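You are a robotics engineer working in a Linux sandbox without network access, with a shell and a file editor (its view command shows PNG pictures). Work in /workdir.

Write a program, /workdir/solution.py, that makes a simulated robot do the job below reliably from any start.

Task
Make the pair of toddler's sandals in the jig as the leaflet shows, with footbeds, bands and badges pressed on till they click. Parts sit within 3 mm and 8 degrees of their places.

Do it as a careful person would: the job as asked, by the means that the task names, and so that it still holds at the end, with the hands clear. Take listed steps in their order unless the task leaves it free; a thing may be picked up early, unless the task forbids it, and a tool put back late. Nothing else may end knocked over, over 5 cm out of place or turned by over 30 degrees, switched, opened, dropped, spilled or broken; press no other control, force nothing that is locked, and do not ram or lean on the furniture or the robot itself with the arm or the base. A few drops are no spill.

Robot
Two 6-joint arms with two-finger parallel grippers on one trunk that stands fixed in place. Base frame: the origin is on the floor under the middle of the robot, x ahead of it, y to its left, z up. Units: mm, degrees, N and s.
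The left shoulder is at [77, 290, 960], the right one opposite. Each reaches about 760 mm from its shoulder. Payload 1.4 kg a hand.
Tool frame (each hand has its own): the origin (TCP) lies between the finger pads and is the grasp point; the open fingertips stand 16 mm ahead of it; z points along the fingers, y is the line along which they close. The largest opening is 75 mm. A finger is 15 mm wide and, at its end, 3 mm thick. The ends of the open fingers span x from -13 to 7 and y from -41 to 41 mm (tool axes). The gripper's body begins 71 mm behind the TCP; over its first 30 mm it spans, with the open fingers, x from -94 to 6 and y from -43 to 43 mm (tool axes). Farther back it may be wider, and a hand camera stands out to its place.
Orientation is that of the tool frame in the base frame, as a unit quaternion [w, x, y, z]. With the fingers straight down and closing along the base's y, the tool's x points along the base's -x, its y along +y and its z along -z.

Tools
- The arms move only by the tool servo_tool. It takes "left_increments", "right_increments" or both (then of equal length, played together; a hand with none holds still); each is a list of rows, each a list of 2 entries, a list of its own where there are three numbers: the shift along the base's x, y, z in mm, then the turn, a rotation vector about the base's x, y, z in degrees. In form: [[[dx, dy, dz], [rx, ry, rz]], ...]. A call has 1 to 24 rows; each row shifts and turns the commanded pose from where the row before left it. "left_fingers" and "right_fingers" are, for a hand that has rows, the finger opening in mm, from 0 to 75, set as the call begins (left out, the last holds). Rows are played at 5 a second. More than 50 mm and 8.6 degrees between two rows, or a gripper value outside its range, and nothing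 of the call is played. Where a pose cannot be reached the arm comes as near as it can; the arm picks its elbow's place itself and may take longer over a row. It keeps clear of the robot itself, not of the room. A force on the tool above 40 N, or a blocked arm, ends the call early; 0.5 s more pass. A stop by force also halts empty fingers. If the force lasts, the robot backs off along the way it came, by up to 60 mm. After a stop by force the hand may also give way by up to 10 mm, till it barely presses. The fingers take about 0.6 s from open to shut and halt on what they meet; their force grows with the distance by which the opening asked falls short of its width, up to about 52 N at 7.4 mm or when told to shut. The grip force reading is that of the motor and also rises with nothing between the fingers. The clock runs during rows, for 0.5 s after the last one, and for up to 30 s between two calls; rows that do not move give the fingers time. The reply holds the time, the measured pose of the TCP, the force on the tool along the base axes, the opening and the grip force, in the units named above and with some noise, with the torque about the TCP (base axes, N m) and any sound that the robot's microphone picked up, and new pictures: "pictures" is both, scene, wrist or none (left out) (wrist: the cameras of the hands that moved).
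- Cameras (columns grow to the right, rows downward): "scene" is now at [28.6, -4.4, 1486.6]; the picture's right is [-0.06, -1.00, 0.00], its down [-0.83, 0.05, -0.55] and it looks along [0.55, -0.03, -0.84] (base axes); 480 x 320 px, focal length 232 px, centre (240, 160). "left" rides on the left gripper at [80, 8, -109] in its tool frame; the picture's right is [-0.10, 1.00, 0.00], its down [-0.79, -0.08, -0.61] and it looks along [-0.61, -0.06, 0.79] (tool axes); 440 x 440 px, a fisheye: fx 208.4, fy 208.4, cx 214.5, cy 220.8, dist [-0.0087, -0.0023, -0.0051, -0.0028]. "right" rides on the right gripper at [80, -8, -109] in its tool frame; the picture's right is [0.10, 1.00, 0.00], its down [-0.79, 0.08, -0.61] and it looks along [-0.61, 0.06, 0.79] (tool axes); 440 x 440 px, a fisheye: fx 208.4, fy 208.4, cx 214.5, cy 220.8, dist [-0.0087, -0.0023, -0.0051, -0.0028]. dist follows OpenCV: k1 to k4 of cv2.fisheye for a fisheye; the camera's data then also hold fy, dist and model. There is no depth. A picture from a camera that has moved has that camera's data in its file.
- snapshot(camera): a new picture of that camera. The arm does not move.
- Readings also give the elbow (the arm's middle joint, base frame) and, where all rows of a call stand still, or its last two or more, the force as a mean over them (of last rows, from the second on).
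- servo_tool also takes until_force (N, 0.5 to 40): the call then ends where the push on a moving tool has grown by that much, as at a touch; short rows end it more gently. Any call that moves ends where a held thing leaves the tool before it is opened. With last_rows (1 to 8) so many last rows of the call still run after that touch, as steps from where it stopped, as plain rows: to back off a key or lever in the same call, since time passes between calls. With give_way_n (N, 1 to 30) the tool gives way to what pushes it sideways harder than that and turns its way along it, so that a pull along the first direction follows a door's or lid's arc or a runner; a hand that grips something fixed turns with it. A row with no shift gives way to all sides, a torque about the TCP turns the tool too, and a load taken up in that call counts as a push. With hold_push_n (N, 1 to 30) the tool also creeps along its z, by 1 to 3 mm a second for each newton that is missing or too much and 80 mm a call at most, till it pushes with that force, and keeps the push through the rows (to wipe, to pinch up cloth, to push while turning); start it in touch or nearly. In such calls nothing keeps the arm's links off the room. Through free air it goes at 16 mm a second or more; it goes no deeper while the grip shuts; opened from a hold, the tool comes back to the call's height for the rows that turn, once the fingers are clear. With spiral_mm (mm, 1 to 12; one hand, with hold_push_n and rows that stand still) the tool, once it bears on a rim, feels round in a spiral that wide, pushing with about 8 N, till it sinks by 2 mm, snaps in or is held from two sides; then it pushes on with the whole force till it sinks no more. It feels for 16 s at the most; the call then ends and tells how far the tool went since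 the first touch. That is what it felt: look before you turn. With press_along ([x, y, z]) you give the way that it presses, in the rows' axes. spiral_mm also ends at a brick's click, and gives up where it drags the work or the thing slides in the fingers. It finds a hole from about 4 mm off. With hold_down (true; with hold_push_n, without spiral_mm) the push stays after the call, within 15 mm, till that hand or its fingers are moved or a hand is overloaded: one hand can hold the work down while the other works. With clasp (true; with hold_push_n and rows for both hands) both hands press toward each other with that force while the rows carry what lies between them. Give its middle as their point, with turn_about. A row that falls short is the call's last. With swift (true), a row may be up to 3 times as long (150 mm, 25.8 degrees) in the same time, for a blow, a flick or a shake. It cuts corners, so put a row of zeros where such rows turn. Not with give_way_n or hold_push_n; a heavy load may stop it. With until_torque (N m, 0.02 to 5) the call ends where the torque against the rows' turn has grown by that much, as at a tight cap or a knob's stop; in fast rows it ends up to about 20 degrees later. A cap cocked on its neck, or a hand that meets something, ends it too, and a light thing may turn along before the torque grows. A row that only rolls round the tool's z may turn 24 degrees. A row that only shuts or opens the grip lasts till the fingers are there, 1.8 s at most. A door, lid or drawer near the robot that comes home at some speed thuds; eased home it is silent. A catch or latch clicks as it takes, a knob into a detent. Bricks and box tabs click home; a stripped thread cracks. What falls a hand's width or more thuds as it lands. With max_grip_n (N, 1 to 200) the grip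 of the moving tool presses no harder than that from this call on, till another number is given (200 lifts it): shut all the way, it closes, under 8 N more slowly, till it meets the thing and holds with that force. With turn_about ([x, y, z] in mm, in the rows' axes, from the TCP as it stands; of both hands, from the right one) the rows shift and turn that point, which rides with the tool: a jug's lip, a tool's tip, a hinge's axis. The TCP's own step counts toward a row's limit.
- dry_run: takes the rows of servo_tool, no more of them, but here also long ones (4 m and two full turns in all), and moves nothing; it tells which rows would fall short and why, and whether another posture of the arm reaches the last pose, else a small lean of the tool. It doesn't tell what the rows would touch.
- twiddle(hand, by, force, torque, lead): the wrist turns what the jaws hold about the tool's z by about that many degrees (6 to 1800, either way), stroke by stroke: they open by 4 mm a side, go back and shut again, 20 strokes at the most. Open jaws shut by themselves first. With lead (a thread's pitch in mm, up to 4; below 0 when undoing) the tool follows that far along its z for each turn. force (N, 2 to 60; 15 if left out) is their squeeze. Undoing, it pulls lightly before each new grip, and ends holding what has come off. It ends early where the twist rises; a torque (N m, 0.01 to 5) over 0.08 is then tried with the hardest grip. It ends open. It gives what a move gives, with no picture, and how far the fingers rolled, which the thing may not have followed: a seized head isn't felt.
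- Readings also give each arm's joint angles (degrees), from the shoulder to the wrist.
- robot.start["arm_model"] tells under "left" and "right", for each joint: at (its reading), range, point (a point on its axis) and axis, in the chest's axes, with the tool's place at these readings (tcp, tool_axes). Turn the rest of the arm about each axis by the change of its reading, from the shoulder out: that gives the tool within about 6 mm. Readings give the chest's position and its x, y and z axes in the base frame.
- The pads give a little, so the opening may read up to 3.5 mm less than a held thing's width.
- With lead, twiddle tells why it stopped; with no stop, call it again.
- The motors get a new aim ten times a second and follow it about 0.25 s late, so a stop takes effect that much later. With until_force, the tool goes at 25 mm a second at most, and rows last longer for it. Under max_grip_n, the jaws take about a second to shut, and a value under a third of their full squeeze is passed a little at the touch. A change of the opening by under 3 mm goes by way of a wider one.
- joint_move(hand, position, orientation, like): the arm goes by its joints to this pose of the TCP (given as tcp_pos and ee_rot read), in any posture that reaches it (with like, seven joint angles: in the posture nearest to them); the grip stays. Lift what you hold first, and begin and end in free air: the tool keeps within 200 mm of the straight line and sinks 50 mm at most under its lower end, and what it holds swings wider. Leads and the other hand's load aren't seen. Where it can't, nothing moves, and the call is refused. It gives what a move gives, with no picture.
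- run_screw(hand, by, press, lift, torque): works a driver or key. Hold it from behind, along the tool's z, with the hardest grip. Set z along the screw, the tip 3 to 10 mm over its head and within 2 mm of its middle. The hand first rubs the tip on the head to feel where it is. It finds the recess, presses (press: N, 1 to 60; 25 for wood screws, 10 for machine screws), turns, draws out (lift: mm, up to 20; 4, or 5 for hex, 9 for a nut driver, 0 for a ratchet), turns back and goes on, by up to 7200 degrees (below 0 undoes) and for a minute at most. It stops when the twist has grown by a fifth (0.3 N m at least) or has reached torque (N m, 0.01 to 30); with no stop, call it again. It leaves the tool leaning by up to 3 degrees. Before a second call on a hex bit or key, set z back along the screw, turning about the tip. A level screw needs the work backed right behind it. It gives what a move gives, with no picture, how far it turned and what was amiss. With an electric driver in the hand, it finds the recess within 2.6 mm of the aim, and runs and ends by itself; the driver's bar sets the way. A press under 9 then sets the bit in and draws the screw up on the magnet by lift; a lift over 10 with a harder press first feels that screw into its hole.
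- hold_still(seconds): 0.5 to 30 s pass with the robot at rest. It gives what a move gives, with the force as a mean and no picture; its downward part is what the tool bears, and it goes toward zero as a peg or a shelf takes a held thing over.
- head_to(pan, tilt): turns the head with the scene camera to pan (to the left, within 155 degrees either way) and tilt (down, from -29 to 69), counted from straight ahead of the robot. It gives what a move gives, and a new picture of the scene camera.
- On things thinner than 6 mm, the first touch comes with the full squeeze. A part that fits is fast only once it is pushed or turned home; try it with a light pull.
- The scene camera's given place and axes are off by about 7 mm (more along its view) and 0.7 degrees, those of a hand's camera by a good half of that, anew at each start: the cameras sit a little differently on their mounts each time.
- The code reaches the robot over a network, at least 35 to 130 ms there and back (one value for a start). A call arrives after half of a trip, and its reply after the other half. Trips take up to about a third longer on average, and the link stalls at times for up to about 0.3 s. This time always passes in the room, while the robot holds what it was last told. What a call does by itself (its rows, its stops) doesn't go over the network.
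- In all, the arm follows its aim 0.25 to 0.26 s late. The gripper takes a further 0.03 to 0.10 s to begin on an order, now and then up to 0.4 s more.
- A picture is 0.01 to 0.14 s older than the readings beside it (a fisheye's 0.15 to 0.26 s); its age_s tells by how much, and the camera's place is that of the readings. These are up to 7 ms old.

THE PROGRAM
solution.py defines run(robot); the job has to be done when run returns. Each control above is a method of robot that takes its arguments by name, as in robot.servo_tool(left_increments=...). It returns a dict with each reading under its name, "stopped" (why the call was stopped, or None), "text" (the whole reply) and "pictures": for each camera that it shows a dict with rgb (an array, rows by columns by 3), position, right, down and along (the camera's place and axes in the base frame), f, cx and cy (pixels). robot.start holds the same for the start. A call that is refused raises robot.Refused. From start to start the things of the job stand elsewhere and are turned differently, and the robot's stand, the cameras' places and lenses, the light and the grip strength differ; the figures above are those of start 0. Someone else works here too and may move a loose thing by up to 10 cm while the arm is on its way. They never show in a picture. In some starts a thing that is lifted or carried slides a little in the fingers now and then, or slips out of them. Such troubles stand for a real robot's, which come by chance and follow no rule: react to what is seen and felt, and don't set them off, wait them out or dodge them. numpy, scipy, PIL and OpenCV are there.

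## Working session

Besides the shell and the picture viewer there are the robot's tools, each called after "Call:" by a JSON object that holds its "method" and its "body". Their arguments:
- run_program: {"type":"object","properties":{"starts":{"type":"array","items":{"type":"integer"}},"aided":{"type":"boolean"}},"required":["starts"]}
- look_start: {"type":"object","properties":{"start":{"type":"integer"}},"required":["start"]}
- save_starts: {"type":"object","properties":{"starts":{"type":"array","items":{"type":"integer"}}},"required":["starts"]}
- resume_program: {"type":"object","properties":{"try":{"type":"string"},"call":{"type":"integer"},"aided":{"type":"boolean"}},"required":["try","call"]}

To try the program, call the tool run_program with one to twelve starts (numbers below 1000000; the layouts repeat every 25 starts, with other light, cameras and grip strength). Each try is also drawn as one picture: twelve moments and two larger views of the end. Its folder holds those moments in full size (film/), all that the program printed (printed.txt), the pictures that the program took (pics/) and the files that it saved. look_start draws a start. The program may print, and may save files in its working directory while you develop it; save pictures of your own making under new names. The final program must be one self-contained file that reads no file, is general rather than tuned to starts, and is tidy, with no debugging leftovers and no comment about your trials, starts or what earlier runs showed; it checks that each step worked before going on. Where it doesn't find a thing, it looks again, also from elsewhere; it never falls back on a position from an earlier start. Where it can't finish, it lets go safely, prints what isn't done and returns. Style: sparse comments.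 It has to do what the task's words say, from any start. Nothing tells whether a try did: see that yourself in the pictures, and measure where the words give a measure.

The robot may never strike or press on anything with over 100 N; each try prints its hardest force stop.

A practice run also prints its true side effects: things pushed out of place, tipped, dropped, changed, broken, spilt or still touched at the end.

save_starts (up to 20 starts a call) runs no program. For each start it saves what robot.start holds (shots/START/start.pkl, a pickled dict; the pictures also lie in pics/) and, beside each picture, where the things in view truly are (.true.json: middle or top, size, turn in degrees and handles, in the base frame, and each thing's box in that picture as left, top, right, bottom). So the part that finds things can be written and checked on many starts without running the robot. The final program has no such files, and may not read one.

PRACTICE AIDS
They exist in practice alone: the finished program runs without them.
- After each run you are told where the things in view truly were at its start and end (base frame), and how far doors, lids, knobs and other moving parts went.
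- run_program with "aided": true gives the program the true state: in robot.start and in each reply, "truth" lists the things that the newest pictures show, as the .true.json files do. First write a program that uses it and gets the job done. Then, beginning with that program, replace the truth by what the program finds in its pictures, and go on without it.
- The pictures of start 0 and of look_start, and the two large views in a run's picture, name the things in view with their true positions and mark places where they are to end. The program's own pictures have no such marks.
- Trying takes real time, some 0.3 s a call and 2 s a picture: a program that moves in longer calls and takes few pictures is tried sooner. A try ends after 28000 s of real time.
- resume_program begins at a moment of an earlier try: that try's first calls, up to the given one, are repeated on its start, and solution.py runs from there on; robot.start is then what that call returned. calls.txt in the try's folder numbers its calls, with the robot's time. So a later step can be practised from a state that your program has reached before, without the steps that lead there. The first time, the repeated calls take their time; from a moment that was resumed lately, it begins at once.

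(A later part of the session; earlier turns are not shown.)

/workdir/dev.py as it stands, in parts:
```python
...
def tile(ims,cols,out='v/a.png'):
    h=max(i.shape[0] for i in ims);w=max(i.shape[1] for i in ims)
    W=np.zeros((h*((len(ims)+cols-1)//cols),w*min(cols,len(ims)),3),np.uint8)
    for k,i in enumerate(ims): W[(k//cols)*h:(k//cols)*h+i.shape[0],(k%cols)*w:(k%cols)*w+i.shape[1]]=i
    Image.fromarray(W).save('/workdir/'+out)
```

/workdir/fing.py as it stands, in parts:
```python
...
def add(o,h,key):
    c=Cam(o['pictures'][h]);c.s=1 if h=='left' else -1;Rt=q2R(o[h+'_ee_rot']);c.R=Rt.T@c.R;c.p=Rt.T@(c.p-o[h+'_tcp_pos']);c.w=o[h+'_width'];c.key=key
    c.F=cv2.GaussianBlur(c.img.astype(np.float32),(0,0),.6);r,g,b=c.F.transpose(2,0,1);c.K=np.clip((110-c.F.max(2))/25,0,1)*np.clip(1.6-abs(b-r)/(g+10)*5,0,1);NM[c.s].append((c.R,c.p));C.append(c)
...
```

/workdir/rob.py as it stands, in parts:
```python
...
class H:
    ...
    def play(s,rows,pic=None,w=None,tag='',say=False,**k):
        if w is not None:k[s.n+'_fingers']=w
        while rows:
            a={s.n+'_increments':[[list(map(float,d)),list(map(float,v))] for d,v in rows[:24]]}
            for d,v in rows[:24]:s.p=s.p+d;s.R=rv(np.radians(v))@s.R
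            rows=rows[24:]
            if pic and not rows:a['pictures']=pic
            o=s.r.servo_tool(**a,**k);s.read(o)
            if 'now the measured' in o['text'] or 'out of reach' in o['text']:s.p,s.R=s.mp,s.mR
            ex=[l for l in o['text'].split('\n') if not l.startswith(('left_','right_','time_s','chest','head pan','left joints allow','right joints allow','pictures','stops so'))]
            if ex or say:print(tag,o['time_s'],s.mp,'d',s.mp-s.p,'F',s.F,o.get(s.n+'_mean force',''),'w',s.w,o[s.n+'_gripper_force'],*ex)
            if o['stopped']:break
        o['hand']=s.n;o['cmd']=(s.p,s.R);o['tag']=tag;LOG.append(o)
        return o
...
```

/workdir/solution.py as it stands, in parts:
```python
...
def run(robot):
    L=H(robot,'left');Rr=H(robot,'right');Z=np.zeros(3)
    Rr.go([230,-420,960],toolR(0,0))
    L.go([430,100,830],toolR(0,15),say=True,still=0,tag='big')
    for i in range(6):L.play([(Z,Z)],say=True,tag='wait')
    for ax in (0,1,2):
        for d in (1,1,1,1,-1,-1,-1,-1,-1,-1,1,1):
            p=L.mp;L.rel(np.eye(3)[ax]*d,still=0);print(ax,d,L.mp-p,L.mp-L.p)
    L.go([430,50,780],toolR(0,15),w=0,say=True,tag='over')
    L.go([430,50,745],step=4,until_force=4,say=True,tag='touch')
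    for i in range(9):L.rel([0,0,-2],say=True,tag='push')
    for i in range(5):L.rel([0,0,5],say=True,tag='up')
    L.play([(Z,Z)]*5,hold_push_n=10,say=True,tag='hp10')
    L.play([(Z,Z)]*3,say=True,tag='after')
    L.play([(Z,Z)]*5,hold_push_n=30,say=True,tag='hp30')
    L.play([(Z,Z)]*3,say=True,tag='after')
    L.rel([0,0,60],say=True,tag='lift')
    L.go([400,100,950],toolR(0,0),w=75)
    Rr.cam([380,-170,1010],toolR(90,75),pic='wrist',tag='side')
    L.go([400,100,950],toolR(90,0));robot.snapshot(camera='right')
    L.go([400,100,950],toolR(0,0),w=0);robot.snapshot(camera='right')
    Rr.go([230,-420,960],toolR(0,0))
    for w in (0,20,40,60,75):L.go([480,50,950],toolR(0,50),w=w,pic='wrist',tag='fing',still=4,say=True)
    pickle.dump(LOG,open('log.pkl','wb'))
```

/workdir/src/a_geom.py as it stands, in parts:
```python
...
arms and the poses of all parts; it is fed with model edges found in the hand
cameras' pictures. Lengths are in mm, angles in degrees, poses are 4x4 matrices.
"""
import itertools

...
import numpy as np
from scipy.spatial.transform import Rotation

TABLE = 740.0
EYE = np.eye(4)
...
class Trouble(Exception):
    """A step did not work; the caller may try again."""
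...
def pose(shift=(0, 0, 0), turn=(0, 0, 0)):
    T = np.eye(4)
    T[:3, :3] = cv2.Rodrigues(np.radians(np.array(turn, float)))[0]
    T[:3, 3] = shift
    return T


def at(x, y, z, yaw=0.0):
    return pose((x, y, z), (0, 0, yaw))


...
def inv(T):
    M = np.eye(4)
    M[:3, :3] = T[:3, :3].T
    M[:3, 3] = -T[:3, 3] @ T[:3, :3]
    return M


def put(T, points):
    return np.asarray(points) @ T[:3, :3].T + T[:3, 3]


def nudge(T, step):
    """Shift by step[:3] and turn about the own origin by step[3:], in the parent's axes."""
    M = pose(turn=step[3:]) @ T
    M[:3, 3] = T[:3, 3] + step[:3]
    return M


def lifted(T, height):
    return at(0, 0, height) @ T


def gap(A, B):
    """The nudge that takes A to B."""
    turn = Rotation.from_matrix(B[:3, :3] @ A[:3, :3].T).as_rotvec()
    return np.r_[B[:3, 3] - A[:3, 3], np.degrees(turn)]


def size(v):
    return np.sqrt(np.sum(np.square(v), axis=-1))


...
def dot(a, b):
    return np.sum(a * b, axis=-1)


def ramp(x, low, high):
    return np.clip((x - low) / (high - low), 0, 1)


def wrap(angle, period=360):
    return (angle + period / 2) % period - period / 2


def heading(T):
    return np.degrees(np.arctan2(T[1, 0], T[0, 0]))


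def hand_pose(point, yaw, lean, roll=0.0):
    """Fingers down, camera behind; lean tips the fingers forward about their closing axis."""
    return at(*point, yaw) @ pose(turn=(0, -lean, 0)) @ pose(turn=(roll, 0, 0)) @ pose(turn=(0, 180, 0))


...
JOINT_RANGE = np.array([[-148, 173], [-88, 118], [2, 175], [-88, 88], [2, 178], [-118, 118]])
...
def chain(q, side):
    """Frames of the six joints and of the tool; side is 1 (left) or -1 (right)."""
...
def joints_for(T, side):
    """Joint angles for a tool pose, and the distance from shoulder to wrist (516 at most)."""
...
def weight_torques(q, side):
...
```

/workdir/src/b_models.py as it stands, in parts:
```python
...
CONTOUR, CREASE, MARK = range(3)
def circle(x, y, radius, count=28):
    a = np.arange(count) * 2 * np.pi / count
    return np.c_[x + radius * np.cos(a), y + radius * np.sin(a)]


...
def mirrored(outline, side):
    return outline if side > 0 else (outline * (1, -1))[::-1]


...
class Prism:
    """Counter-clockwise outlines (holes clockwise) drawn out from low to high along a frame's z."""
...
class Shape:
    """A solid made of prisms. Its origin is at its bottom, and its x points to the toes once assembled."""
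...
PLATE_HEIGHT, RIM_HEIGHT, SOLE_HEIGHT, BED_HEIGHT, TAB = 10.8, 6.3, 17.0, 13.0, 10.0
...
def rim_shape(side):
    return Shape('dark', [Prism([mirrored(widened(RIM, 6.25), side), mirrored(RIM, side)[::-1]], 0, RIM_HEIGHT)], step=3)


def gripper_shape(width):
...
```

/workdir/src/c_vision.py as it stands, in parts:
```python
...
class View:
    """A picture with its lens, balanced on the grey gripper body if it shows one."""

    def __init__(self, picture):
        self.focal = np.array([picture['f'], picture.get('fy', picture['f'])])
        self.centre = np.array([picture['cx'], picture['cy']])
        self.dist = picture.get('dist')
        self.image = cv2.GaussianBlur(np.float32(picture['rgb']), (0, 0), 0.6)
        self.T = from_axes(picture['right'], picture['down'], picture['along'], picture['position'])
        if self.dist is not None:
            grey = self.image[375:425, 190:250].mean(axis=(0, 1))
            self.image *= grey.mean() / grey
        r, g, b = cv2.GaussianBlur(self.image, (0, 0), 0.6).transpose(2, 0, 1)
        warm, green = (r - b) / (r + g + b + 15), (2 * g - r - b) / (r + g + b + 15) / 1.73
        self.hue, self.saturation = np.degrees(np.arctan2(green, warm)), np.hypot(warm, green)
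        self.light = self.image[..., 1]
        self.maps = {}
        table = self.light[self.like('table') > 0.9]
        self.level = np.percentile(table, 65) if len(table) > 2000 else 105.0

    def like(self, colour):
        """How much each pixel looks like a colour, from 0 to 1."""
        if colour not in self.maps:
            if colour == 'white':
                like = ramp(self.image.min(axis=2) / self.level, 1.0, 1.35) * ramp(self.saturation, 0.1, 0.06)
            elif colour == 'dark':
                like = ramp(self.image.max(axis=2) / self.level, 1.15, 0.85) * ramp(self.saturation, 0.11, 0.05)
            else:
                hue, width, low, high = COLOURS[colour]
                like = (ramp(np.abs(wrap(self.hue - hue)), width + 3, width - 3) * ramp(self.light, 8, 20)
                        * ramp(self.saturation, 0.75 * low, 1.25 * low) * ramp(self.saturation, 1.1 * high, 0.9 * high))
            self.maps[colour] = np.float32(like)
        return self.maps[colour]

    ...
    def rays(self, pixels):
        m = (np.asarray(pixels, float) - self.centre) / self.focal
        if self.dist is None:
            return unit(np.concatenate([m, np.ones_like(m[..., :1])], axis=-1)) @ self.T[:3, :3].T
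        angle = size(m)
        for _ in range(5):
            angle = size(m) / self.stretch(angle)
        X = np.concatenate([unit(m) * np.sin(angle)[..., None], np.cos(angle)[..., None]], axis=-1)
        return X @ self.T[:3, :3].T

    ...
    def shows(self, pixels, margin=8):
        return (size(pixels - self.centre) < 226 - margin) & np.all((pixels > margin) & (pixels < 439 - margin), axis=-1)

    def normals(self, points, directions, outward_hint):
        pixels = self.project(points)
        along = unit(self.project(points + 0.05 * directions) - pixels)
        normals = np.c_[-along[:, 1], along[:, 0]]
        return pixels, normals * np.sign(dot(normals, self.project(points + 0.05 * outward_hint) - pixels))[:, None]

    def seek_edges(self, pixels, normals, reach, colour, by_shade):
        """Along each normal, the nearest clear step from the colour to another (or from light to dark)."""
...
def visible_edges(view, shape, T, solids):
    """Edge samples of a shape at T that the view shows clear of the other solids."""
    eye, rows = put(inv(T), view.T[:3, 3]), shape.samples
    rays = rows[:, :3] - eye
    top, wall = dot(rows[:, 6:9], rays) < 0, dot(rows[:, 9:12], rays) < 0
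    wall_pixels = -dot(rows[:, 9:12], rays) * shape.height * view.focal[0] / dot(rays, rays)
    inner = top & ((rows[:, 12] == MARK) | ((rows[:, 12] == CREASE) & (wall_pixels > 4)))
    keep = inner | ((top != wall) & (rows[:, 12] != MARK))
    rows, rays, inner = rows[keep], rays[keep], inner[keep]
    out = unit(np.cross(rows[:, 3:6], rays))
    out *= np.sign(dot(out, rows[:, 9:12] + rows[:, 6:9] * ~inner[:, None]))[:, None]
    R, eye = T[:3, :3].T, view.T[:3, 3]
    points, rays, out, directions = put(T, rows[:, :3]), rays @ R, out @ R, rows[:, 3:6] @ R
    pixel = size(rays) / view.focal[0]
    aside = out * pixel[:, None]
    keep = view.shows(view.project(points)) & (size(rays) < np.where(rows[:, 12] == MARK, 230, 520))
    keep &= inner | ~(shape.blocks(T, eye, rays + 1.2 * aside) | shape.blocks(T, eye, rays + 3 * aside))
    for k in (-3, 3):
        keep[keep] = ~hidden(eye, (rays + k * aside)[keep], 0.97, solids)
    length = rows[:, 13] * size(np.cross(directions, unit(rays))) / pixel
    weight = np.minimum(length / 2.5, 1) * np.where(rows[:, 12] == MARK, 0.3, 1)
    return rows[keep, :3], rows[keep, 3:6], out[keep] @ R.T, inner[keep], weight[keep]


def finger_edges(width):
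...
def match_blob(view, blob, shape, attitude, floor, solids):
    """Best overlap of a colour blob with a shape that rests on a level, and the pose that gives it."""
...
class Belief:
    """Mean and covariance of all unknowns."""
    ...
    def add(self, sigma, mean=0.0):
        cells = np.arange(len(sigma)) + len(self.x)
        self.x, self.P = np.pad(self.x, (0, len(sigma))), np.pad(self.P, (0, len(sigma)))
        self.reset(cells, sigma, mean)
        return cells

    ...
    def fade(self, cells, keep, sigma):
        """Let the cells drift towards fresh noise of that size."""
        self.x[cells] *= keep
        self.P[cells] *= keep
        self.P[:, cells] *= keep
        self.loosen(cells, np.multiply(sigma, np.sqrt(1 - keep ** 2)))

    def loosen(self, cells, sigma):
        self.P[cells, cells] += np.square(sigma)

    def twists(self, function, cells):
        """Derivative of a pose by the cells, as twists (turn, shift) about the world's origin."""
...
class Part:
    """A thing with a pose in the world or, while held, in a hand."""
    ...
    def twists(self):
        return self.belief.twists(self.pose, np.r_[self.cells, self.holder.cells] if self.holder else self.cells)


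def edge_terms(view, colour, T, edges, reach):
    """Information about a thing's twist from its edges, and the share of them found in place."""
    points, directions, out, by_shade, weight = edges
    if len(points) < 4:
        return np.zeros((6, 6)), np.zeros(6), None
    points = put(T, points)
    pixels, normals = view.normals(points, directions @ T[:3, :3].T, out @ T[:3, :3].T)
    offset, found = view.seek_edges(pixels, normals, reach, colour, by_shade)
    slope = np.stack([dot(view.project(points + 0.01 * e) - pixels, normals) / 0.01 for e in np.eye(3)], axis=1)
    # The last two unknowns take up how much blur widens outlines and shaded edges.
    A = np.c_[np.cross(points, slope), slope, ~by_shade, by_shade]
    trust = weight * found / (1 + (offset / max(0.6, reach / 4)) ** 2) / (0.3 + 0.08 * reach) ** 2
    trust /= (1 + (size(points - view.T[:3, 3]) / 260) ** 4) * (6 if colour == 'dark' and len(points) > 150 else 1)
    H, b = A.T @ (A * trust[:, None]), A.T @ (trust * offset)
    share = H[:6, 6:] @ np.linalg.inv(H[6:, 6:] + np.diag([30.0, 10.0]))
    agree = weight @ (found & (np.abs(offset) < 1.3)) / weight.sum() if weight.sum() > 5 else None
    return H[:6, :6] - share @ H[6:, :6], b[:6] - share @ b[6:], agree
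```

```bash
cd /workdir/src && python3 - <<'E'
s=open('c_vision.py').read()
s=s.replace("""        return (size(pixels - self.centre) < 226 - margin) & np.all((pixels > margin) & (pixels < 439 - margin), axis=-1)
""","""        inside = np.all((pixels > margin) & (pixels < np.array(self.light.shape[::-1]) - 1 - margin), axis=-1)
        return inside if self.dist is None else inside & (size(pixels - self.centre) < 226 - margin)

    def blobs(self, colour, fill):
        mask = cv2.morphologyEx(np.uint8(self.like(colour) > 0.5), cv2.MORPH_CLOSE, np.ones((3, 3)))
        count, labels, stats, _ = cv2.connectedComponentsWithStats(mask)
        for k in range(1, count):
            if stats[k, cv2.CC_STAT_AREA] >= 12:
                blob = labels == k
                yield ndimage.binary_fill_holes(blob) if fill else blob
""")
open('c_vision.py','w').write(s)
s=open('a_geom.py').read()
s=s.replace("from scipy.spatial","from scipy import ndimage\nfrom scipy.spatial")
open('a_geom.py','w').write(s)
E
cat > d_arm.py <<'E'
# ---------------------------------------------------------------- arms

STILL = np.zeros(6)
LOCAL_ERROR = (0.9, 0.9, 0.9, 0.2, 0.2, 0.2)


class Arm:
    """One arm: its readings, the model of where its tool truly is, and its moves."""

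    def __init__(self, robot, belief, name):
        self.robot, self.belief, self.name = robot, belief, name
        self.side = 1 if name == 'left' else -1
        self.pivot = EYE
        self.stand = belief.add((15, 15, 15, 1.2, 1.2, 2))
        self.zero = belief.add([2.2] * 6)
        self.sag = belief.add((0, 0.03, 0.03, 0.4, 0.4, 0), (0, 0.04, 0.04, 0.7, 0.7, 0))
        self.slack = belief.add([0.06] * 6, (-0.13, 0, 0, 0, 0, 0))
        self.local = belief.add(LOCAL_ERROR)
        self.mount = belief.add((3.1, 1.6, 3.7, 0.3, 0.3, 0.3))
        self.cells = np.r_[self.stand, self.zero, self.sag, self.slack, self.local]
        self.reading = self.aim = self.held = None
        self.read(robot.start)

    def read(self, reply):
        w, x, y, z = reply[self.name + '_ee_rot']
        T = pose(reply[self.name + '_tcp_pos'], np.degrees(Rotation.from_quat([x, y, z, w]).as_rotvec()))
        if self.reading is None:
            self.aim = T
        else:
            moved = gap(self.reading, T)
            self.belief.fade(self.local, np.exp(-size(moved[:3]) / 200 - size(moved[3:]) / 40 - 0.01), LOCAL_ERROR)
        self.reply, self.reading = reply, T
        self.q = joints_for(T, self.side)[0]
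        self.load = weight_torques(self.q, self.side)
        self.lag = np.clip((joints_for(self.aim, self.side)[0] - self.q) / 0.15, -1, 1)
        self.force = np.array(reply[self.name + '_force'])
        self.width = reply[self.name + '_width']

    def world(self, x):
        return nudge(self.pivot, x[self.stand]) @ inv(self.pivot)

    def tool(self, x=None):
        x = self.belief.x if x is None else x
        q = self.q + x[self.zero] + x[self.sag] * self.load + x[self.slack] * self.lag
        return nudge(self.world(x) @ chain(q, self.side)[-1], x[self.local])

    def camera(self, x=None):
        x = self.belief.x if x is None else x
        return self.tool(x) @ nudge(MOUNT[self.side], x[self.mount])

    def joints(self, T):
        """The joint readings at which the tool truly is at T, and the span of the arm there."""
        x = self.belief.x
        q, span = joints_for(inv(self.world(x)) @ T, self.side)
        return q - x[self.zero] - x[self.sag] * weight_torques(q, self.side), span

    def reaches(self, T, margin=4.0):
        q, span = joints_for(inv(self.world(self.belief.x)) @ T, self.side)
        q = q - self.belief.x[self.zero]
        return span < 514 - margin and np.all((q > JOINT_RANGE[:, 0] + margin) & (q < JOINT_RANGE[:, 1] - margin))

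    def command(self, T):
        return chain(self.joints(T)[0], self.side)[-1]

    def play(self, rows, width=None, **options):
        """Play rows of shifts and turns; returns why the robot stopped them, or None."""
        if width is not None:
            options[self.name + '_fingers'] = float(np.clip(width, 0, 75))
        for k in range(0, len(rows), 24):
            start, chunk = self.aim, rows[k:k + 24]
            options[self.name + '_increments'] = [[row[:3].tolist(), row[3:].tolist()] for row in chunk]
            reply = self.robot.servo_tool(**options)
            for row in chunk:
                self.aim = nudge(self.aim, row)
            self.read(reply)
            if 'as far along as the tool got' in reply['text']:
                way = gap(start, self.aim)
                self.aim = nudge(start, way * dot(gap(start, self.reading)[:3], way[:3]) / (dot(way[:3], way[:3]) + 1e-9))
            elif 'now the measured' in reply['text'] or 'out of reach' in reply['text']:
                self.aim = self.reading
            if reply['stopped']:
                return reply['stopped']
        return None

    def shift(self, step, pace=25.0, rest=2, **options):
        step = np.r_[step, np.zeros(6 - len(step))]
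        count = int(max(size(step[:3]) / pace, size(step[3:]) / 7)) + 1
        return self.play([step / count] * count + [STILL] * rest, **options)

    def move(self, T, **options):
        """Straight to T, keeping the lead that the command has over the tool."""
        return self.shift(gap(self.command(self.tool()), self.command(T)), **options)

    def travel(self, T, height, **options):
        """Up to that height, across in joint space, and down to T."""
        goal = self.command(T)
        floor = height + goal[2, 3] - T[2, 3]
        ends = [lifted(P, max(floor - P[2, 3], 0)) for P in (self.aim, goal)]
        first, last = (joints_for(P, self.side)[0] for P in ends)
        count = int(max(np.abs(last - first).max() / 5, size(gap(*ends)[:3]) / 30)) + 1
        across = [chain(first + (last - first) * k / count, self.side)[-1] for k in range(1, count)]
        path = [self.aim, ends[0], ends[0]] + [lifted(P, max(floor - P[2, 3], 0)) for P in across] + [ends[1], ends[1], goal]
        rows = []
        for A, B in zip(path, path[1:]):
            step = gap(A, B)
            count = int(max(size(step[:3]) / 40, size(step[3:]) / 8.4)) + 1
            rows += [step / count] * count
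        stopped = self.play(rows + [STILL] * 2, **options)
        if stopped:
            raise Trouble(f'the {self.name} arm was stopped on its way: {stopped}')

    def snapshot(self):
        return View(self.robot.snapshot(camera=self.name)['pictures'][self.name])

    def solids(self):
        T = self.tool()
        return [(prism, T) for prism in gripper_shape(self.width)]


def track(arm, view, parts, others=(), reaches=(6, 4, 3, 2, 2), fingers=False):
    """Fit the parts' edges to the view and update the belief. Returns the share found for each."""
    belief = arm.belief
    prior, P = belief.x.copy(), belief.P
    camera = belief.twists(arm.camera, np.r_[arm.cells, arm.mount])
    items = [(part.shape.colour, part.pose, part.twists() - camera) for part in parts]
    if fingers:
        items.append(('dark', arm.tool, belief.twists(arm.tool, arm.cells) - camera))
    gripper = gripper_shape(arm.width)
    for k, reach in enumerate(reaches):
        view.T = arm.camera()
        if k % 2 == 0:
            solids = {p: (p.shape, p.pose()) for p in (*parts, *others) if p.name != 'jig'}
            hand = [(prism, arm.tool()) for prism in gripper]
            edges = [visible_edges(view, part.shape, part.pose(), hand + [s for p, s in solids.items() if p is not part])
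                     for part in parts] + [finger_edges(arm.width)] * fingers
        H, b, shares = np.zeros_like(P), np.zeros_like(prior), []
        for (colour, where, J), found in zip(items, edges):
            info, pull, share = edge_terms(view, colour, where(), found, reach)
            H += J.T @ info @ J
            b += J.T @ pull
            shares.append(share)
        after = np.linalg.solve(np.eye(len(P)) + P @ H, P)
        belief.x = prior + after @ (b + H @ (belief.x - prior))
    belief.P = (after + after.T) / 2
    view.T = arm.camera()
    return dict(zip(parts, shares))


E
cat > ../build.py <<'E'
import glob
open('/workdir/core.py','w').write(''.join(open(f).read() for f in sorted(glob.glob('/workdir/src/*.py'))))
E
cat > e_job.py <<'E'
# ---------------------------------------------------------------- the bench

PLATE = Shape('wood', [Prism([box(0, 0, 216.7, 239.9)], 0, PLATE_HEIGHT)], period=180, step=4)
SIDES = {'left': 1, 'right': -1}


def seat(side):
    return at(SEAT_X, side * SEAT_Y, PLATE_HEIGHT)


class Bench:
    def __init__(self, robot):
        self.robot, self.belief = robot, Belief()
        self.arms = [Arm(robot, self.belief, name) for name in SIDES]
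        self.parts, self.fixed = [], []

    def park(self, arm):
        arm.travel(hand_pose((250, arm.side * 300, 1040), 0, 10), 950, width=75)

    def find_jig(self):
        for pan in (None, 0, 25, -25):
            reply = self.robot.snapshot(camera='scene') if pan is None else self.robot.head_to(pan=pan, tilt=58)
            view = View(reply['pictures']['scene'])
            found = [match_blob(view, blob, PLATE, EYE, TABLE, []) for blob in view.blobs('wood', True) if blob.sum() > 600]
            score, T = max(found, key=lambda item: item[0], default=(0, None))
            if score > 0.75:
                self.set_jig(at(*T[:3, 3], wrap(heading(T), 180)))
                return
        raise Trouble('the jig is not in sight')

    def set_jig(self, T):
        self.jig = T
        self.fixed = [Part(self.belief, 'jig', PLATE, T)]
        self.fixed += [Part(self.belief, 'rim', rim_shape(side), T @ seat(side)) for side in (1, -1)]
        for arm in self.arms:
            arm.pivot = T
E
cd .. && python3 build.py && cat > dbg.py <<'E'
import sys,pickle,time
sys.path.insert(0,'/workdir')
import core
from core import *
from PIL import Image
np.set_printoptions(precision=2,suppress=True,linewidth=190)
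def tile(ims,cols,out='/workdir/v/a.png'):
    h=max(i.shape[0] for i in ims);w=max(i.shape[1] for i in ims)
    W=np.zeros((h*((len(ims)+cols-1)//cols),w*min(cols,len(ims)),3),np.uint8)
    for k,i in enumerate(ims): W[(k//cols)*h:(k//cols)*h+i.shape[0],(k%cols)*w:(k%cols)*w+i.shape[1]]=i
    Image.fromarray(W).save(out)
def overlay(arm,view,parts,k=2,fingers=False,others=()):
    im=cv2.resize(np.uint8(np.clip(view.image,0,255)),None,fx=k,fy=k,interpolation=cv2.INTER_CUBIC)
    E=[(p.shape.colour,p.pose(),visible_edges(view,p.shape,p.pose(),arm.solids()+[(o.shape,o.pose()) for o in (*parts,*others) if o is not p and o.name!='jig'])) for p in parts]
    if fingers:E.append(('dark',arm.tool(),finger_edges(arm.width)))
    for c,T,(P,D,O,S,W) in E:
        if len(P)<2:continue
        uv,n=view.normals(put(T,P),D@T[:3,:3].T,O@T[:3,:3].T);d,f=view.seek_edges(uv,n,2,c,S)
        for u,nn,dd,ff in zip(uv,n,d,f):
            a=((u+.5)*k-.5)*8
            cv2.circle(im,tuple(np.int32(a)),7,(0,255,0) if ff else (255,0,255),-1,cv2.LINE_AA,3)
            if ff and abs(dd)>.35:cv2.line(im,tuple(np.int32(a)),tuple(np.int32(a+nn*dd*k*8*3)),(255,0,0),1,cv2.LINE_AA,3)
    return im[::-1,::-1]
class Fake:
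    def __init__(s,start):s.start=start
    def snapshot(s,camera):return s.start
class Logged:
    """wraps the robot, keeps every call"""
    def __init__(s,r):s.r=r;s.start=r.start;s.Refused=r.Refused;s.log=[('start',{},r.start)]
    def __getattr__(s,n):
        def f(**k):
            o=getattr(s.r,n)(**k);s.log.append((n,k,o))
            ex=[l for l in o['text'].split('\n') if not l.startswith(('left_','right_','time_s','chest','head pan','left joints allow','right joints allow','pictures','stops so'))]
            if ex and n!='snapshot':print('   #',len(s.log)-1,*[e[:170] for e in ex])
            return o
        return f
    def save(s):pickle.dump(s.log,open('log.pkl','wb'))
E
cat > t7.py <<'E'
from dbg import *
ims=[]
for s in range(27):
    S=pickle.load(open(f'shots/{s}/start.pkl','rb'));B=Bench(Fake(S));t=time.time()
    B.robot.head_to=lambda **k:S
    try:B.find_jig()
    except Trouble as e:print(s,e);continue
    a=B.arms[0];v=View(S['pictures']['left']);t1=time.time()
    track(a,v,[],reaches=(12,10,8,6,4,3,2,2),fingers=True)
    sh=track(a,v,B.fixed[:1],reaches=(30,20,14,10,6,4));t2=time.time();sh=track(a,v,B.fixed)
    print(s,B.jig[:3,3],round(heading(B.jig),1),B.belief.x[a.mount],np.array(list(sh.values()),float),gap(a.reading,a.tool()),round(t1-t,2),round(time.time()-t2,2))
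    if s<4:ims.append(overlay(a,v,B.fixed,fingers=True))
tile(ims,2)
E
python3 t7.py
```

```text
0 [589.45 -53.63 740.  ] 0.0 [-4.17 -0.14 -2.39 -0.15 -0.19 -0.19] [0.93 0.05  nan] [ 0.04  2.42  6.08  1.2   0.04 -2.72] 0.23 0.03
1 [495.72 253.01 740.  ] -1.0 [ 4.39  0.33  0.97 -0.24  0.06  0.04] [1.   0.71 0.52] [-2.   -0.36  0.61 -0.96  3.6  -3.06] 0.2 0.04
2 the jig is not in sight
3 [439.73 -98.45 740.  ] 0.0 [ 2.56 -1.7  -1.2  -0.03 -0.26  0.07] [1.   0.43 0.45] [-10.5    5.28   4.19   0.51  -0.17  -5.52] 0.16 0.04
4 [497.22  50.86 740.  ] 1.0 [ 0.32 -0.53 -1.96  0.17 -0.11 -0.36] [1.   0.75 0.42] [-0.95 -0.74  2.7   1.78  1.37  3.69] 0.67 0.04
5 [537.02   0.07 740.  ] 2.0 [-1.43 -3.16 -0.65  0.19 -0.13 -0.13] [0.99 0.59 0.5 ] [ -6.48 -13.46   5.48  -3.94  -1.15   7.26] 0.22 0.04
6 [481.54 -37.58 740.  ] 0.0 [ 0.35  0.43  1.97 -0.09 -0.11 -0.38] [1.   0.3  0.22] [-15.08  19.55   2.55   1.43   1.18   2.75] 0.13 0.04
7 [ 395.46 -111.55  740.  ] 0.0 [-2.41 -1.33 -2.36 -0.51  0.06  0.27] [1.   0.81 0.54] [ 3.86 -2.64 -1.01  3.29  1.74  1.75] 0.39 0.04
8 [552.67 -38.45 740.  ] 1.0 [-6.71  2.15  4.03  0.01 -0.11 -0.36] [0.92 0.62 0.33] [ 2.82  2.21 14.16  1.06 -0.9   1.97] 0.15 0.04
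9 [ 434.8  -106.24  740.  ] 0.0 [-4.1  -0.95  5.04 -0.11  0.08 -0.24] [0.99 0.34 0.26] [-12.04  -2.73   7.56  -2.24  -0.32   1.45] 0.22 0.04
10 [435.6   10.37 740.  ] 2.0 [ 4.56  0.13 -2.8  -0.26  0.14 -0.07] [0.99 0.62 0.26] [-15.64   9.65   2.23   1.23   1.     5.82] 0.92 0.04
11 [533.7   -1.78 740.  ] 2.0 [-0.84 -0.78  7.17 -0.46  0.1  -0.03] [0.99 0.05 0.03] [-14.29   0.12   5.74  -0.57   1.83   1.48] 0.24 0.04
12 [492.84 -54.7  740.  ] 0.0 [-2.32  0.44  2.04 -0.14 -0.04 -0.14] [0.99 0.54 0.4 ] [-8.16  1.74  6.59  1.02  1.02  0.58] 0.12 0.04
13 the jig is not in sight
14 [433.19 -96.69 740.  ] -2.0 [ 4.13 -0.24 -0.6   0.17 -0.09 -0.3 ] [0.98 0.73 0.47] [-5.84 18.34 -3.03  3.37 -1.25 -3.26] 0.24 0.04
15 [502.25 -47.03 740.  ] -1.0 [-1.31 -0.4   1.9  -0.18 -0.01 -0.16] [0.95 0.49 0.37] [ 5.08  7.08  2.86  0.39 -1.09  3.  ] 0.14 0.04
16 the jig is not in sight
17 [437.69   6.48 740.  ] 0.0 [-4.2   1.97 -0.12 -0.52 -0.09  0.12] [1.   0.71 0.5 ] [-7.01  8.44  2.91  2.19 -1.59 -3.98] 0.19 0.04
18 [455.35 -97.44 740.  ] 2.0 [-1.62  1.22  3.21 -0.57 -0.31  0.12] [0.96 0.43 0.25] [ 0.43 -0.02  1.66  0.06 -0.86 -0.76] 0.3 0.04
19 the jig is not in sight
20 the jig is not in sight
21 [491.62  41.97 740.  ] 0.0 [ 0.74 -0.56  0.54  0.06  0.16  0.02] [1.   0.65 0.37] [ -5.83 -16.34   3.86  -1.16  -5.27  -3.44] 0.65 0.04
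22 [527.07  13.57 740.  ] 2.0 [-0.5   0.09  2.71 -0.22 -0.14  0.04] [0.91 0.29 0.39] [-13.88  -1.93  17.03  -0.47  -1.38   0.6 ] 0.13 0.04
23 [496.77 -42.83 740.  ] 1.0 [ 8.57  1.9  -4.51 -0.48  0.07 -0.3 ] [0.87 0.62 0.27] [-6.38  0.61  5.21  0.37  0.99 -0.63] 0.13 0.04
24 the jig is not in sight
25 [585.44 -43.93 740.  ] -1.0 [-1.78 -0.15  0.62 -0.19 -0.05 -0.03] [0.99 0.4  0.79] [-5.26 12.05  6.73  0.25  0.31 -1.97] 0.81 0.04
26 [492.78 243.48 740.  ] 1.0 [-5.59 -3.71  1.13  0.4   0.04 -0.04] [1.   0.33 0.4 ] [-11.87 -17.4   -1.37  -2.28   2.99  -1.01] 0.2 0.04
```

View /workdir/v/a.png

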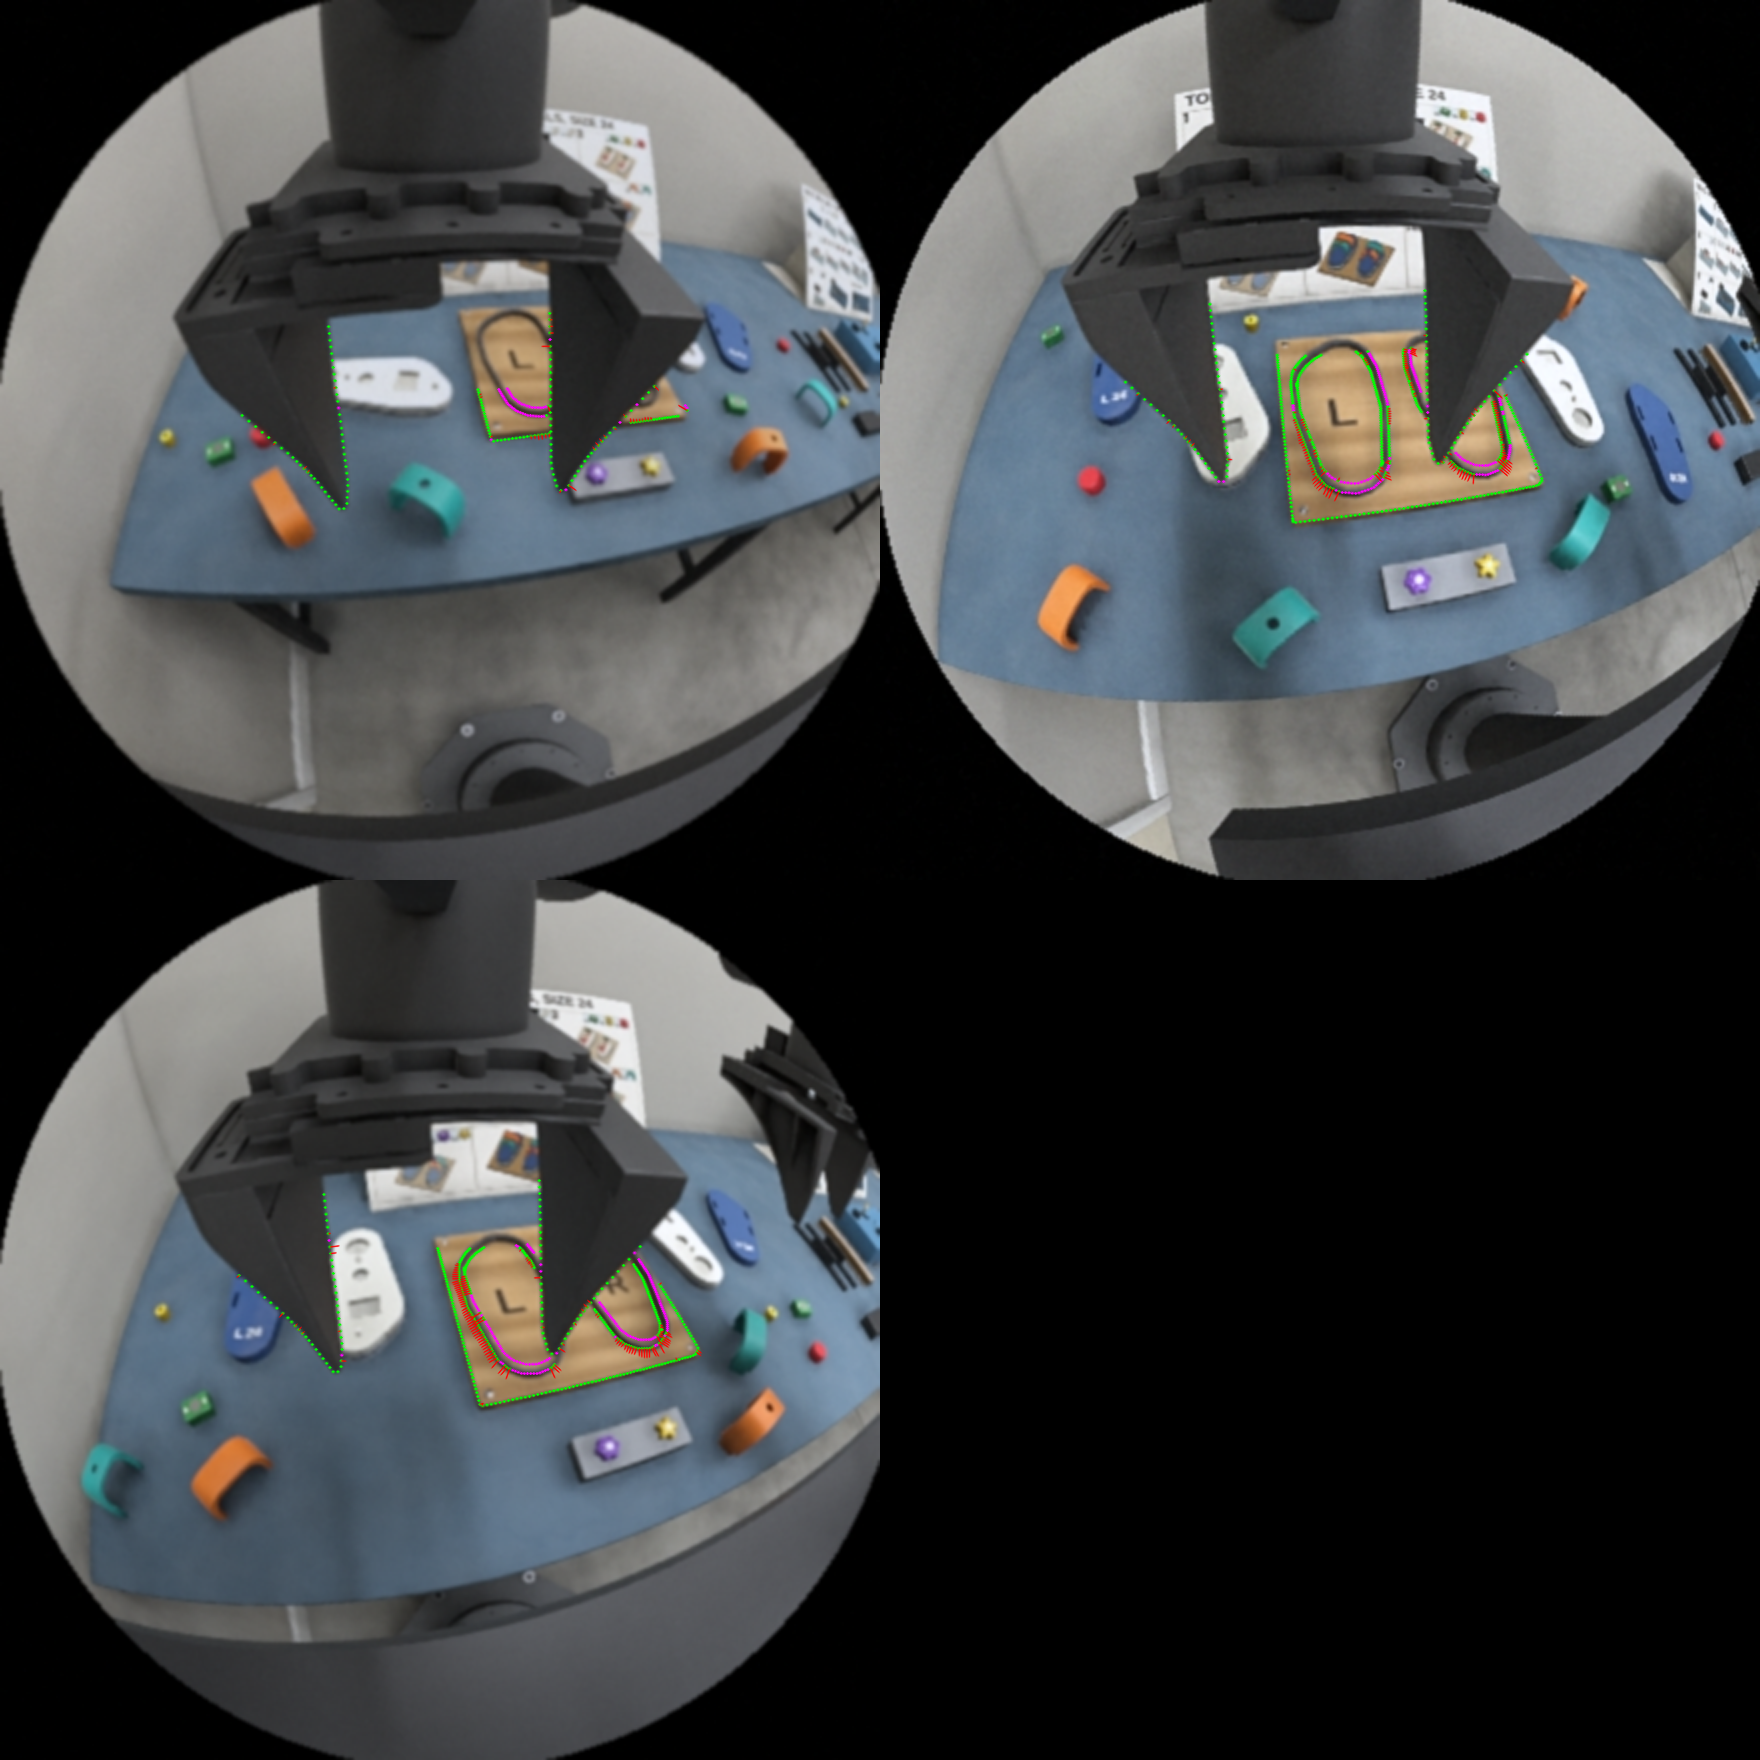

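```bash
cd /workdir && python3 - <<'E'
from dbg import *
ims=[]
for s in (2,13,16,19,20,24):
    S=pickle.load(open(f'shots/{s}/start.pkl','rb'));v=View(S['pictures']['scene']);im=S['pictures']['scene']['rgb'].copy()
    ims+=[im,np.uint8(np.dstack([v.like('wood')]*3)*255)]
tile(ims,4,'v/b.png')
E
```

```text
(no output)
```

View /workdir/v/b.png

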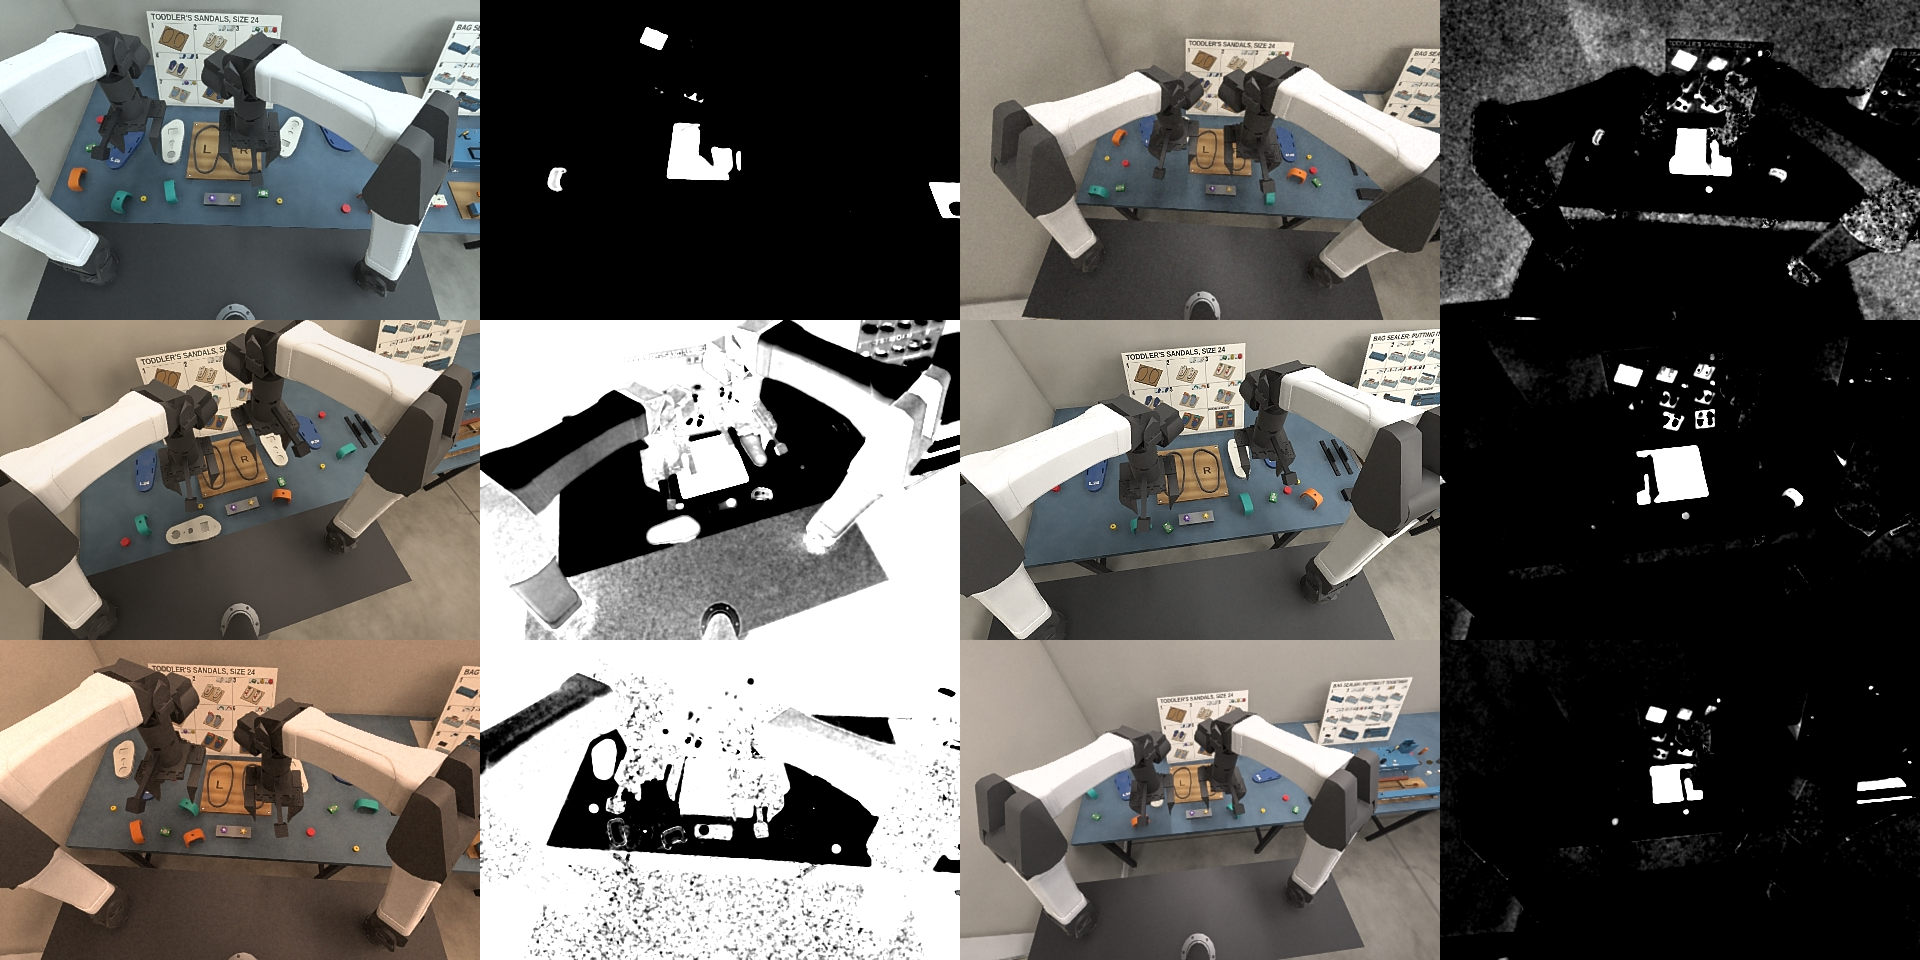

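```bash
cd /workdir && python3 - <<'E'
s=open('src/c_vision.py').read()
s=s.replace("""        if self.dist is not None:
            grey = self.image[375:425, 190:250].mean(axis=(0, 1))
            self.image *= grey.mean() / grey
""","""        if self.dist is None:
            grey = np.median((self.image + 1) / (self.image + 1).sum(axis=2, keepdims=True), axis=(0, 1))
        else:
            grey = self.image[375:425, 190:250].mean(axis=(0, 1))
        self.image *= grey.mean() / grey
""").replace("balanced on the grey gripper body if it shows one.","balanced on the grey of the room or of the gripper's body.")
s=s.replace("""            elif colour == 'dark':
""","""            elif colour == 'rim':
                like = ramp(self.image[..., 0] / self.level, 1.5, 1.0) * ramp(self.saturation, 0.16, 0.09)
            elif colour == 'dark':
""").replace("(6 if colour == 'dark' and len(points) > 150 else 1)","(6 if colour == 'rim' else 1)")
s=s.replace("np.where(rows[:, 12] == MARK, 230, 520))","np.where((rows[:, 12] == MARK) | (shape.colour == 'rim'), 230, 520))")
open('src/c_vision.py','w').write(s)
s=open('src/b_models.py').read()
s=s.replace("Shape('dark', [Prism([mirrored(widened","Shape('rim', [Prism([mirrored(widened")
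open('src/b_models.py','w').write(s)
E
cat >> src/e_job.py <<'E'

    def viewpoint(self, arm, point, distance, swing, lean, roll=0.0):
        """A tool pose whose camera has the point in clear view, below the fingers."""
        azimuth = np.degrees(np.arctan2(point[1] - 300 * arm.side, point[0] - 60))
        return hand_pose(point, azimuth + swing, lean, roll) @ pose(np.array([0.24, 0, -0.97]) * distance - (80, 0, -109))

    def calibrate(self, arm):
        """Learn the camera's mount from the fingers and the arm's errors from views of the jig."""
        centre = put(self.jig, (-10, 0, PLATE_HEIGHT))
        views = [self.viewpoint(arm, centre, *choice) for choice in itertools.product(
            (240, 300), (0, -40, 40, -80, 80), (0, 15, 30, 45), (0, -15, 15))]
        views = [T for T in views if arm.reaches(T, 12) and T[2, 3] > TABLE + 115]
        for k in range(6):
            T = views[0] if k == 0 else max(views, key=arm.doubt)
            arm.travel(T, TABLE + 150)
            view = arm.snapshot()
            if k < 2:
                track(arm, view, [], reaches=(12, 10, 8, 6, 4, 3, 2, 2), fingers=True)
            track(arm, view, self.fixed[:1], reaches=(30, 24, 18, 12, 8, 6, 4, 3))
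E
python3 - <<'E'
s=open('/workdir/src/d_arm.py').read()
s=s.replace("""    def command(self, T):""","""    def doubt(self, T):
        \"\"\"How much a picture taken at T would tell about the arm's errors.\"\"\"
        other = copy.copy(self)
        other.q = self.joints(T)[0]
        other.load = weight_torques(other.q, self.side)
        J = self.belief.twists(other.camera, np.r_[self.stand, self.zero, self.sag, self.mount])
        J = np.vstack([J[:3] * 280, J[3:] + np.cross(J[:3].T, T[:3, 3]).T])
        return np.linalg.slogdet(np.eye(6) + J @ self.belief.P @ J.T)[1]

    def command(self, T):""")
open('/workdir/src/d_arm.py','w').write(s)
s=open('/workdir/src/a_geom.py').read()
s=s.replace("import itertools","import copy\nimport itertools")
open('/workdir/src/a_geom.py','w').write(s)
s=open('/workdir/src/e_job.py').read()
s=s.replace("pose(np.array([0.24, 0, -0.97]) * distance - (80, 0, -109))","pose(np.array([0.24, 0, -0.97]) * distance - (80, 0, -109))")
open('/workdir/src/e_job.py','w').write(s)
E
python3 build.py && cat > solution.py <<'E'
import sys; sys.path.insert(0,'/workdir')
from dbg import *
def run(robot):
    r=Logged(robot)
    try:
        B=Bench(r)
        for a in B.arms:B.park(a)
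        B.find_jig();print(B.jig)
        rng=np.random.default_rng(0);D=[]
        for a in B.arms:
            B.calibrate(a)
            x=B.belief.x;print(a.name,x[a.stand],x[a.zero],x[a.sag],x[a.mount])
            for lean in (15,38):
                T=hand_pose(put(B.jig,(10,0,75)),0,lean);a.travel(T,TABLE+110)
                for k in range(22):
                    if k:
                        d=np.zeros(3);ax=(1,1,0,1,2)[(k-1)//5];d[ax]=[1,-1][(k-1)//5%2]*1.0
                        if k>15:d=rng.normal(size=3)*(3,3,6)
                        a.shift(d)
                    v=a.snapshot();T0=a.tool();B.belief.loosen(a.local,(2,2,2,.4,.4,.4));sh=track(a,v,B.fixed)
                    D.append((a.name,lean,a.aim,a.reading,a.tool(),a.reply,len(r.log)-1))
                    print(a.name,k,'aim',a.aim[:3,3],'lag',gap(a.reading,a.aim)[:3],'true-read',gap(a.reading,a.tool()),'innov',gap(T0,a.tool())[:3],np.array(list(sh.values()),float))
                Image.fromarray(overlay(a,v,B.fixed,fingers=True)).save(f'ov_{a.name}{lean}.png')
            B.park(a)
        pickle.dump(D,open('D.pkl','wb'))
    finally:r.save()
E
```

```text
(no output)
```

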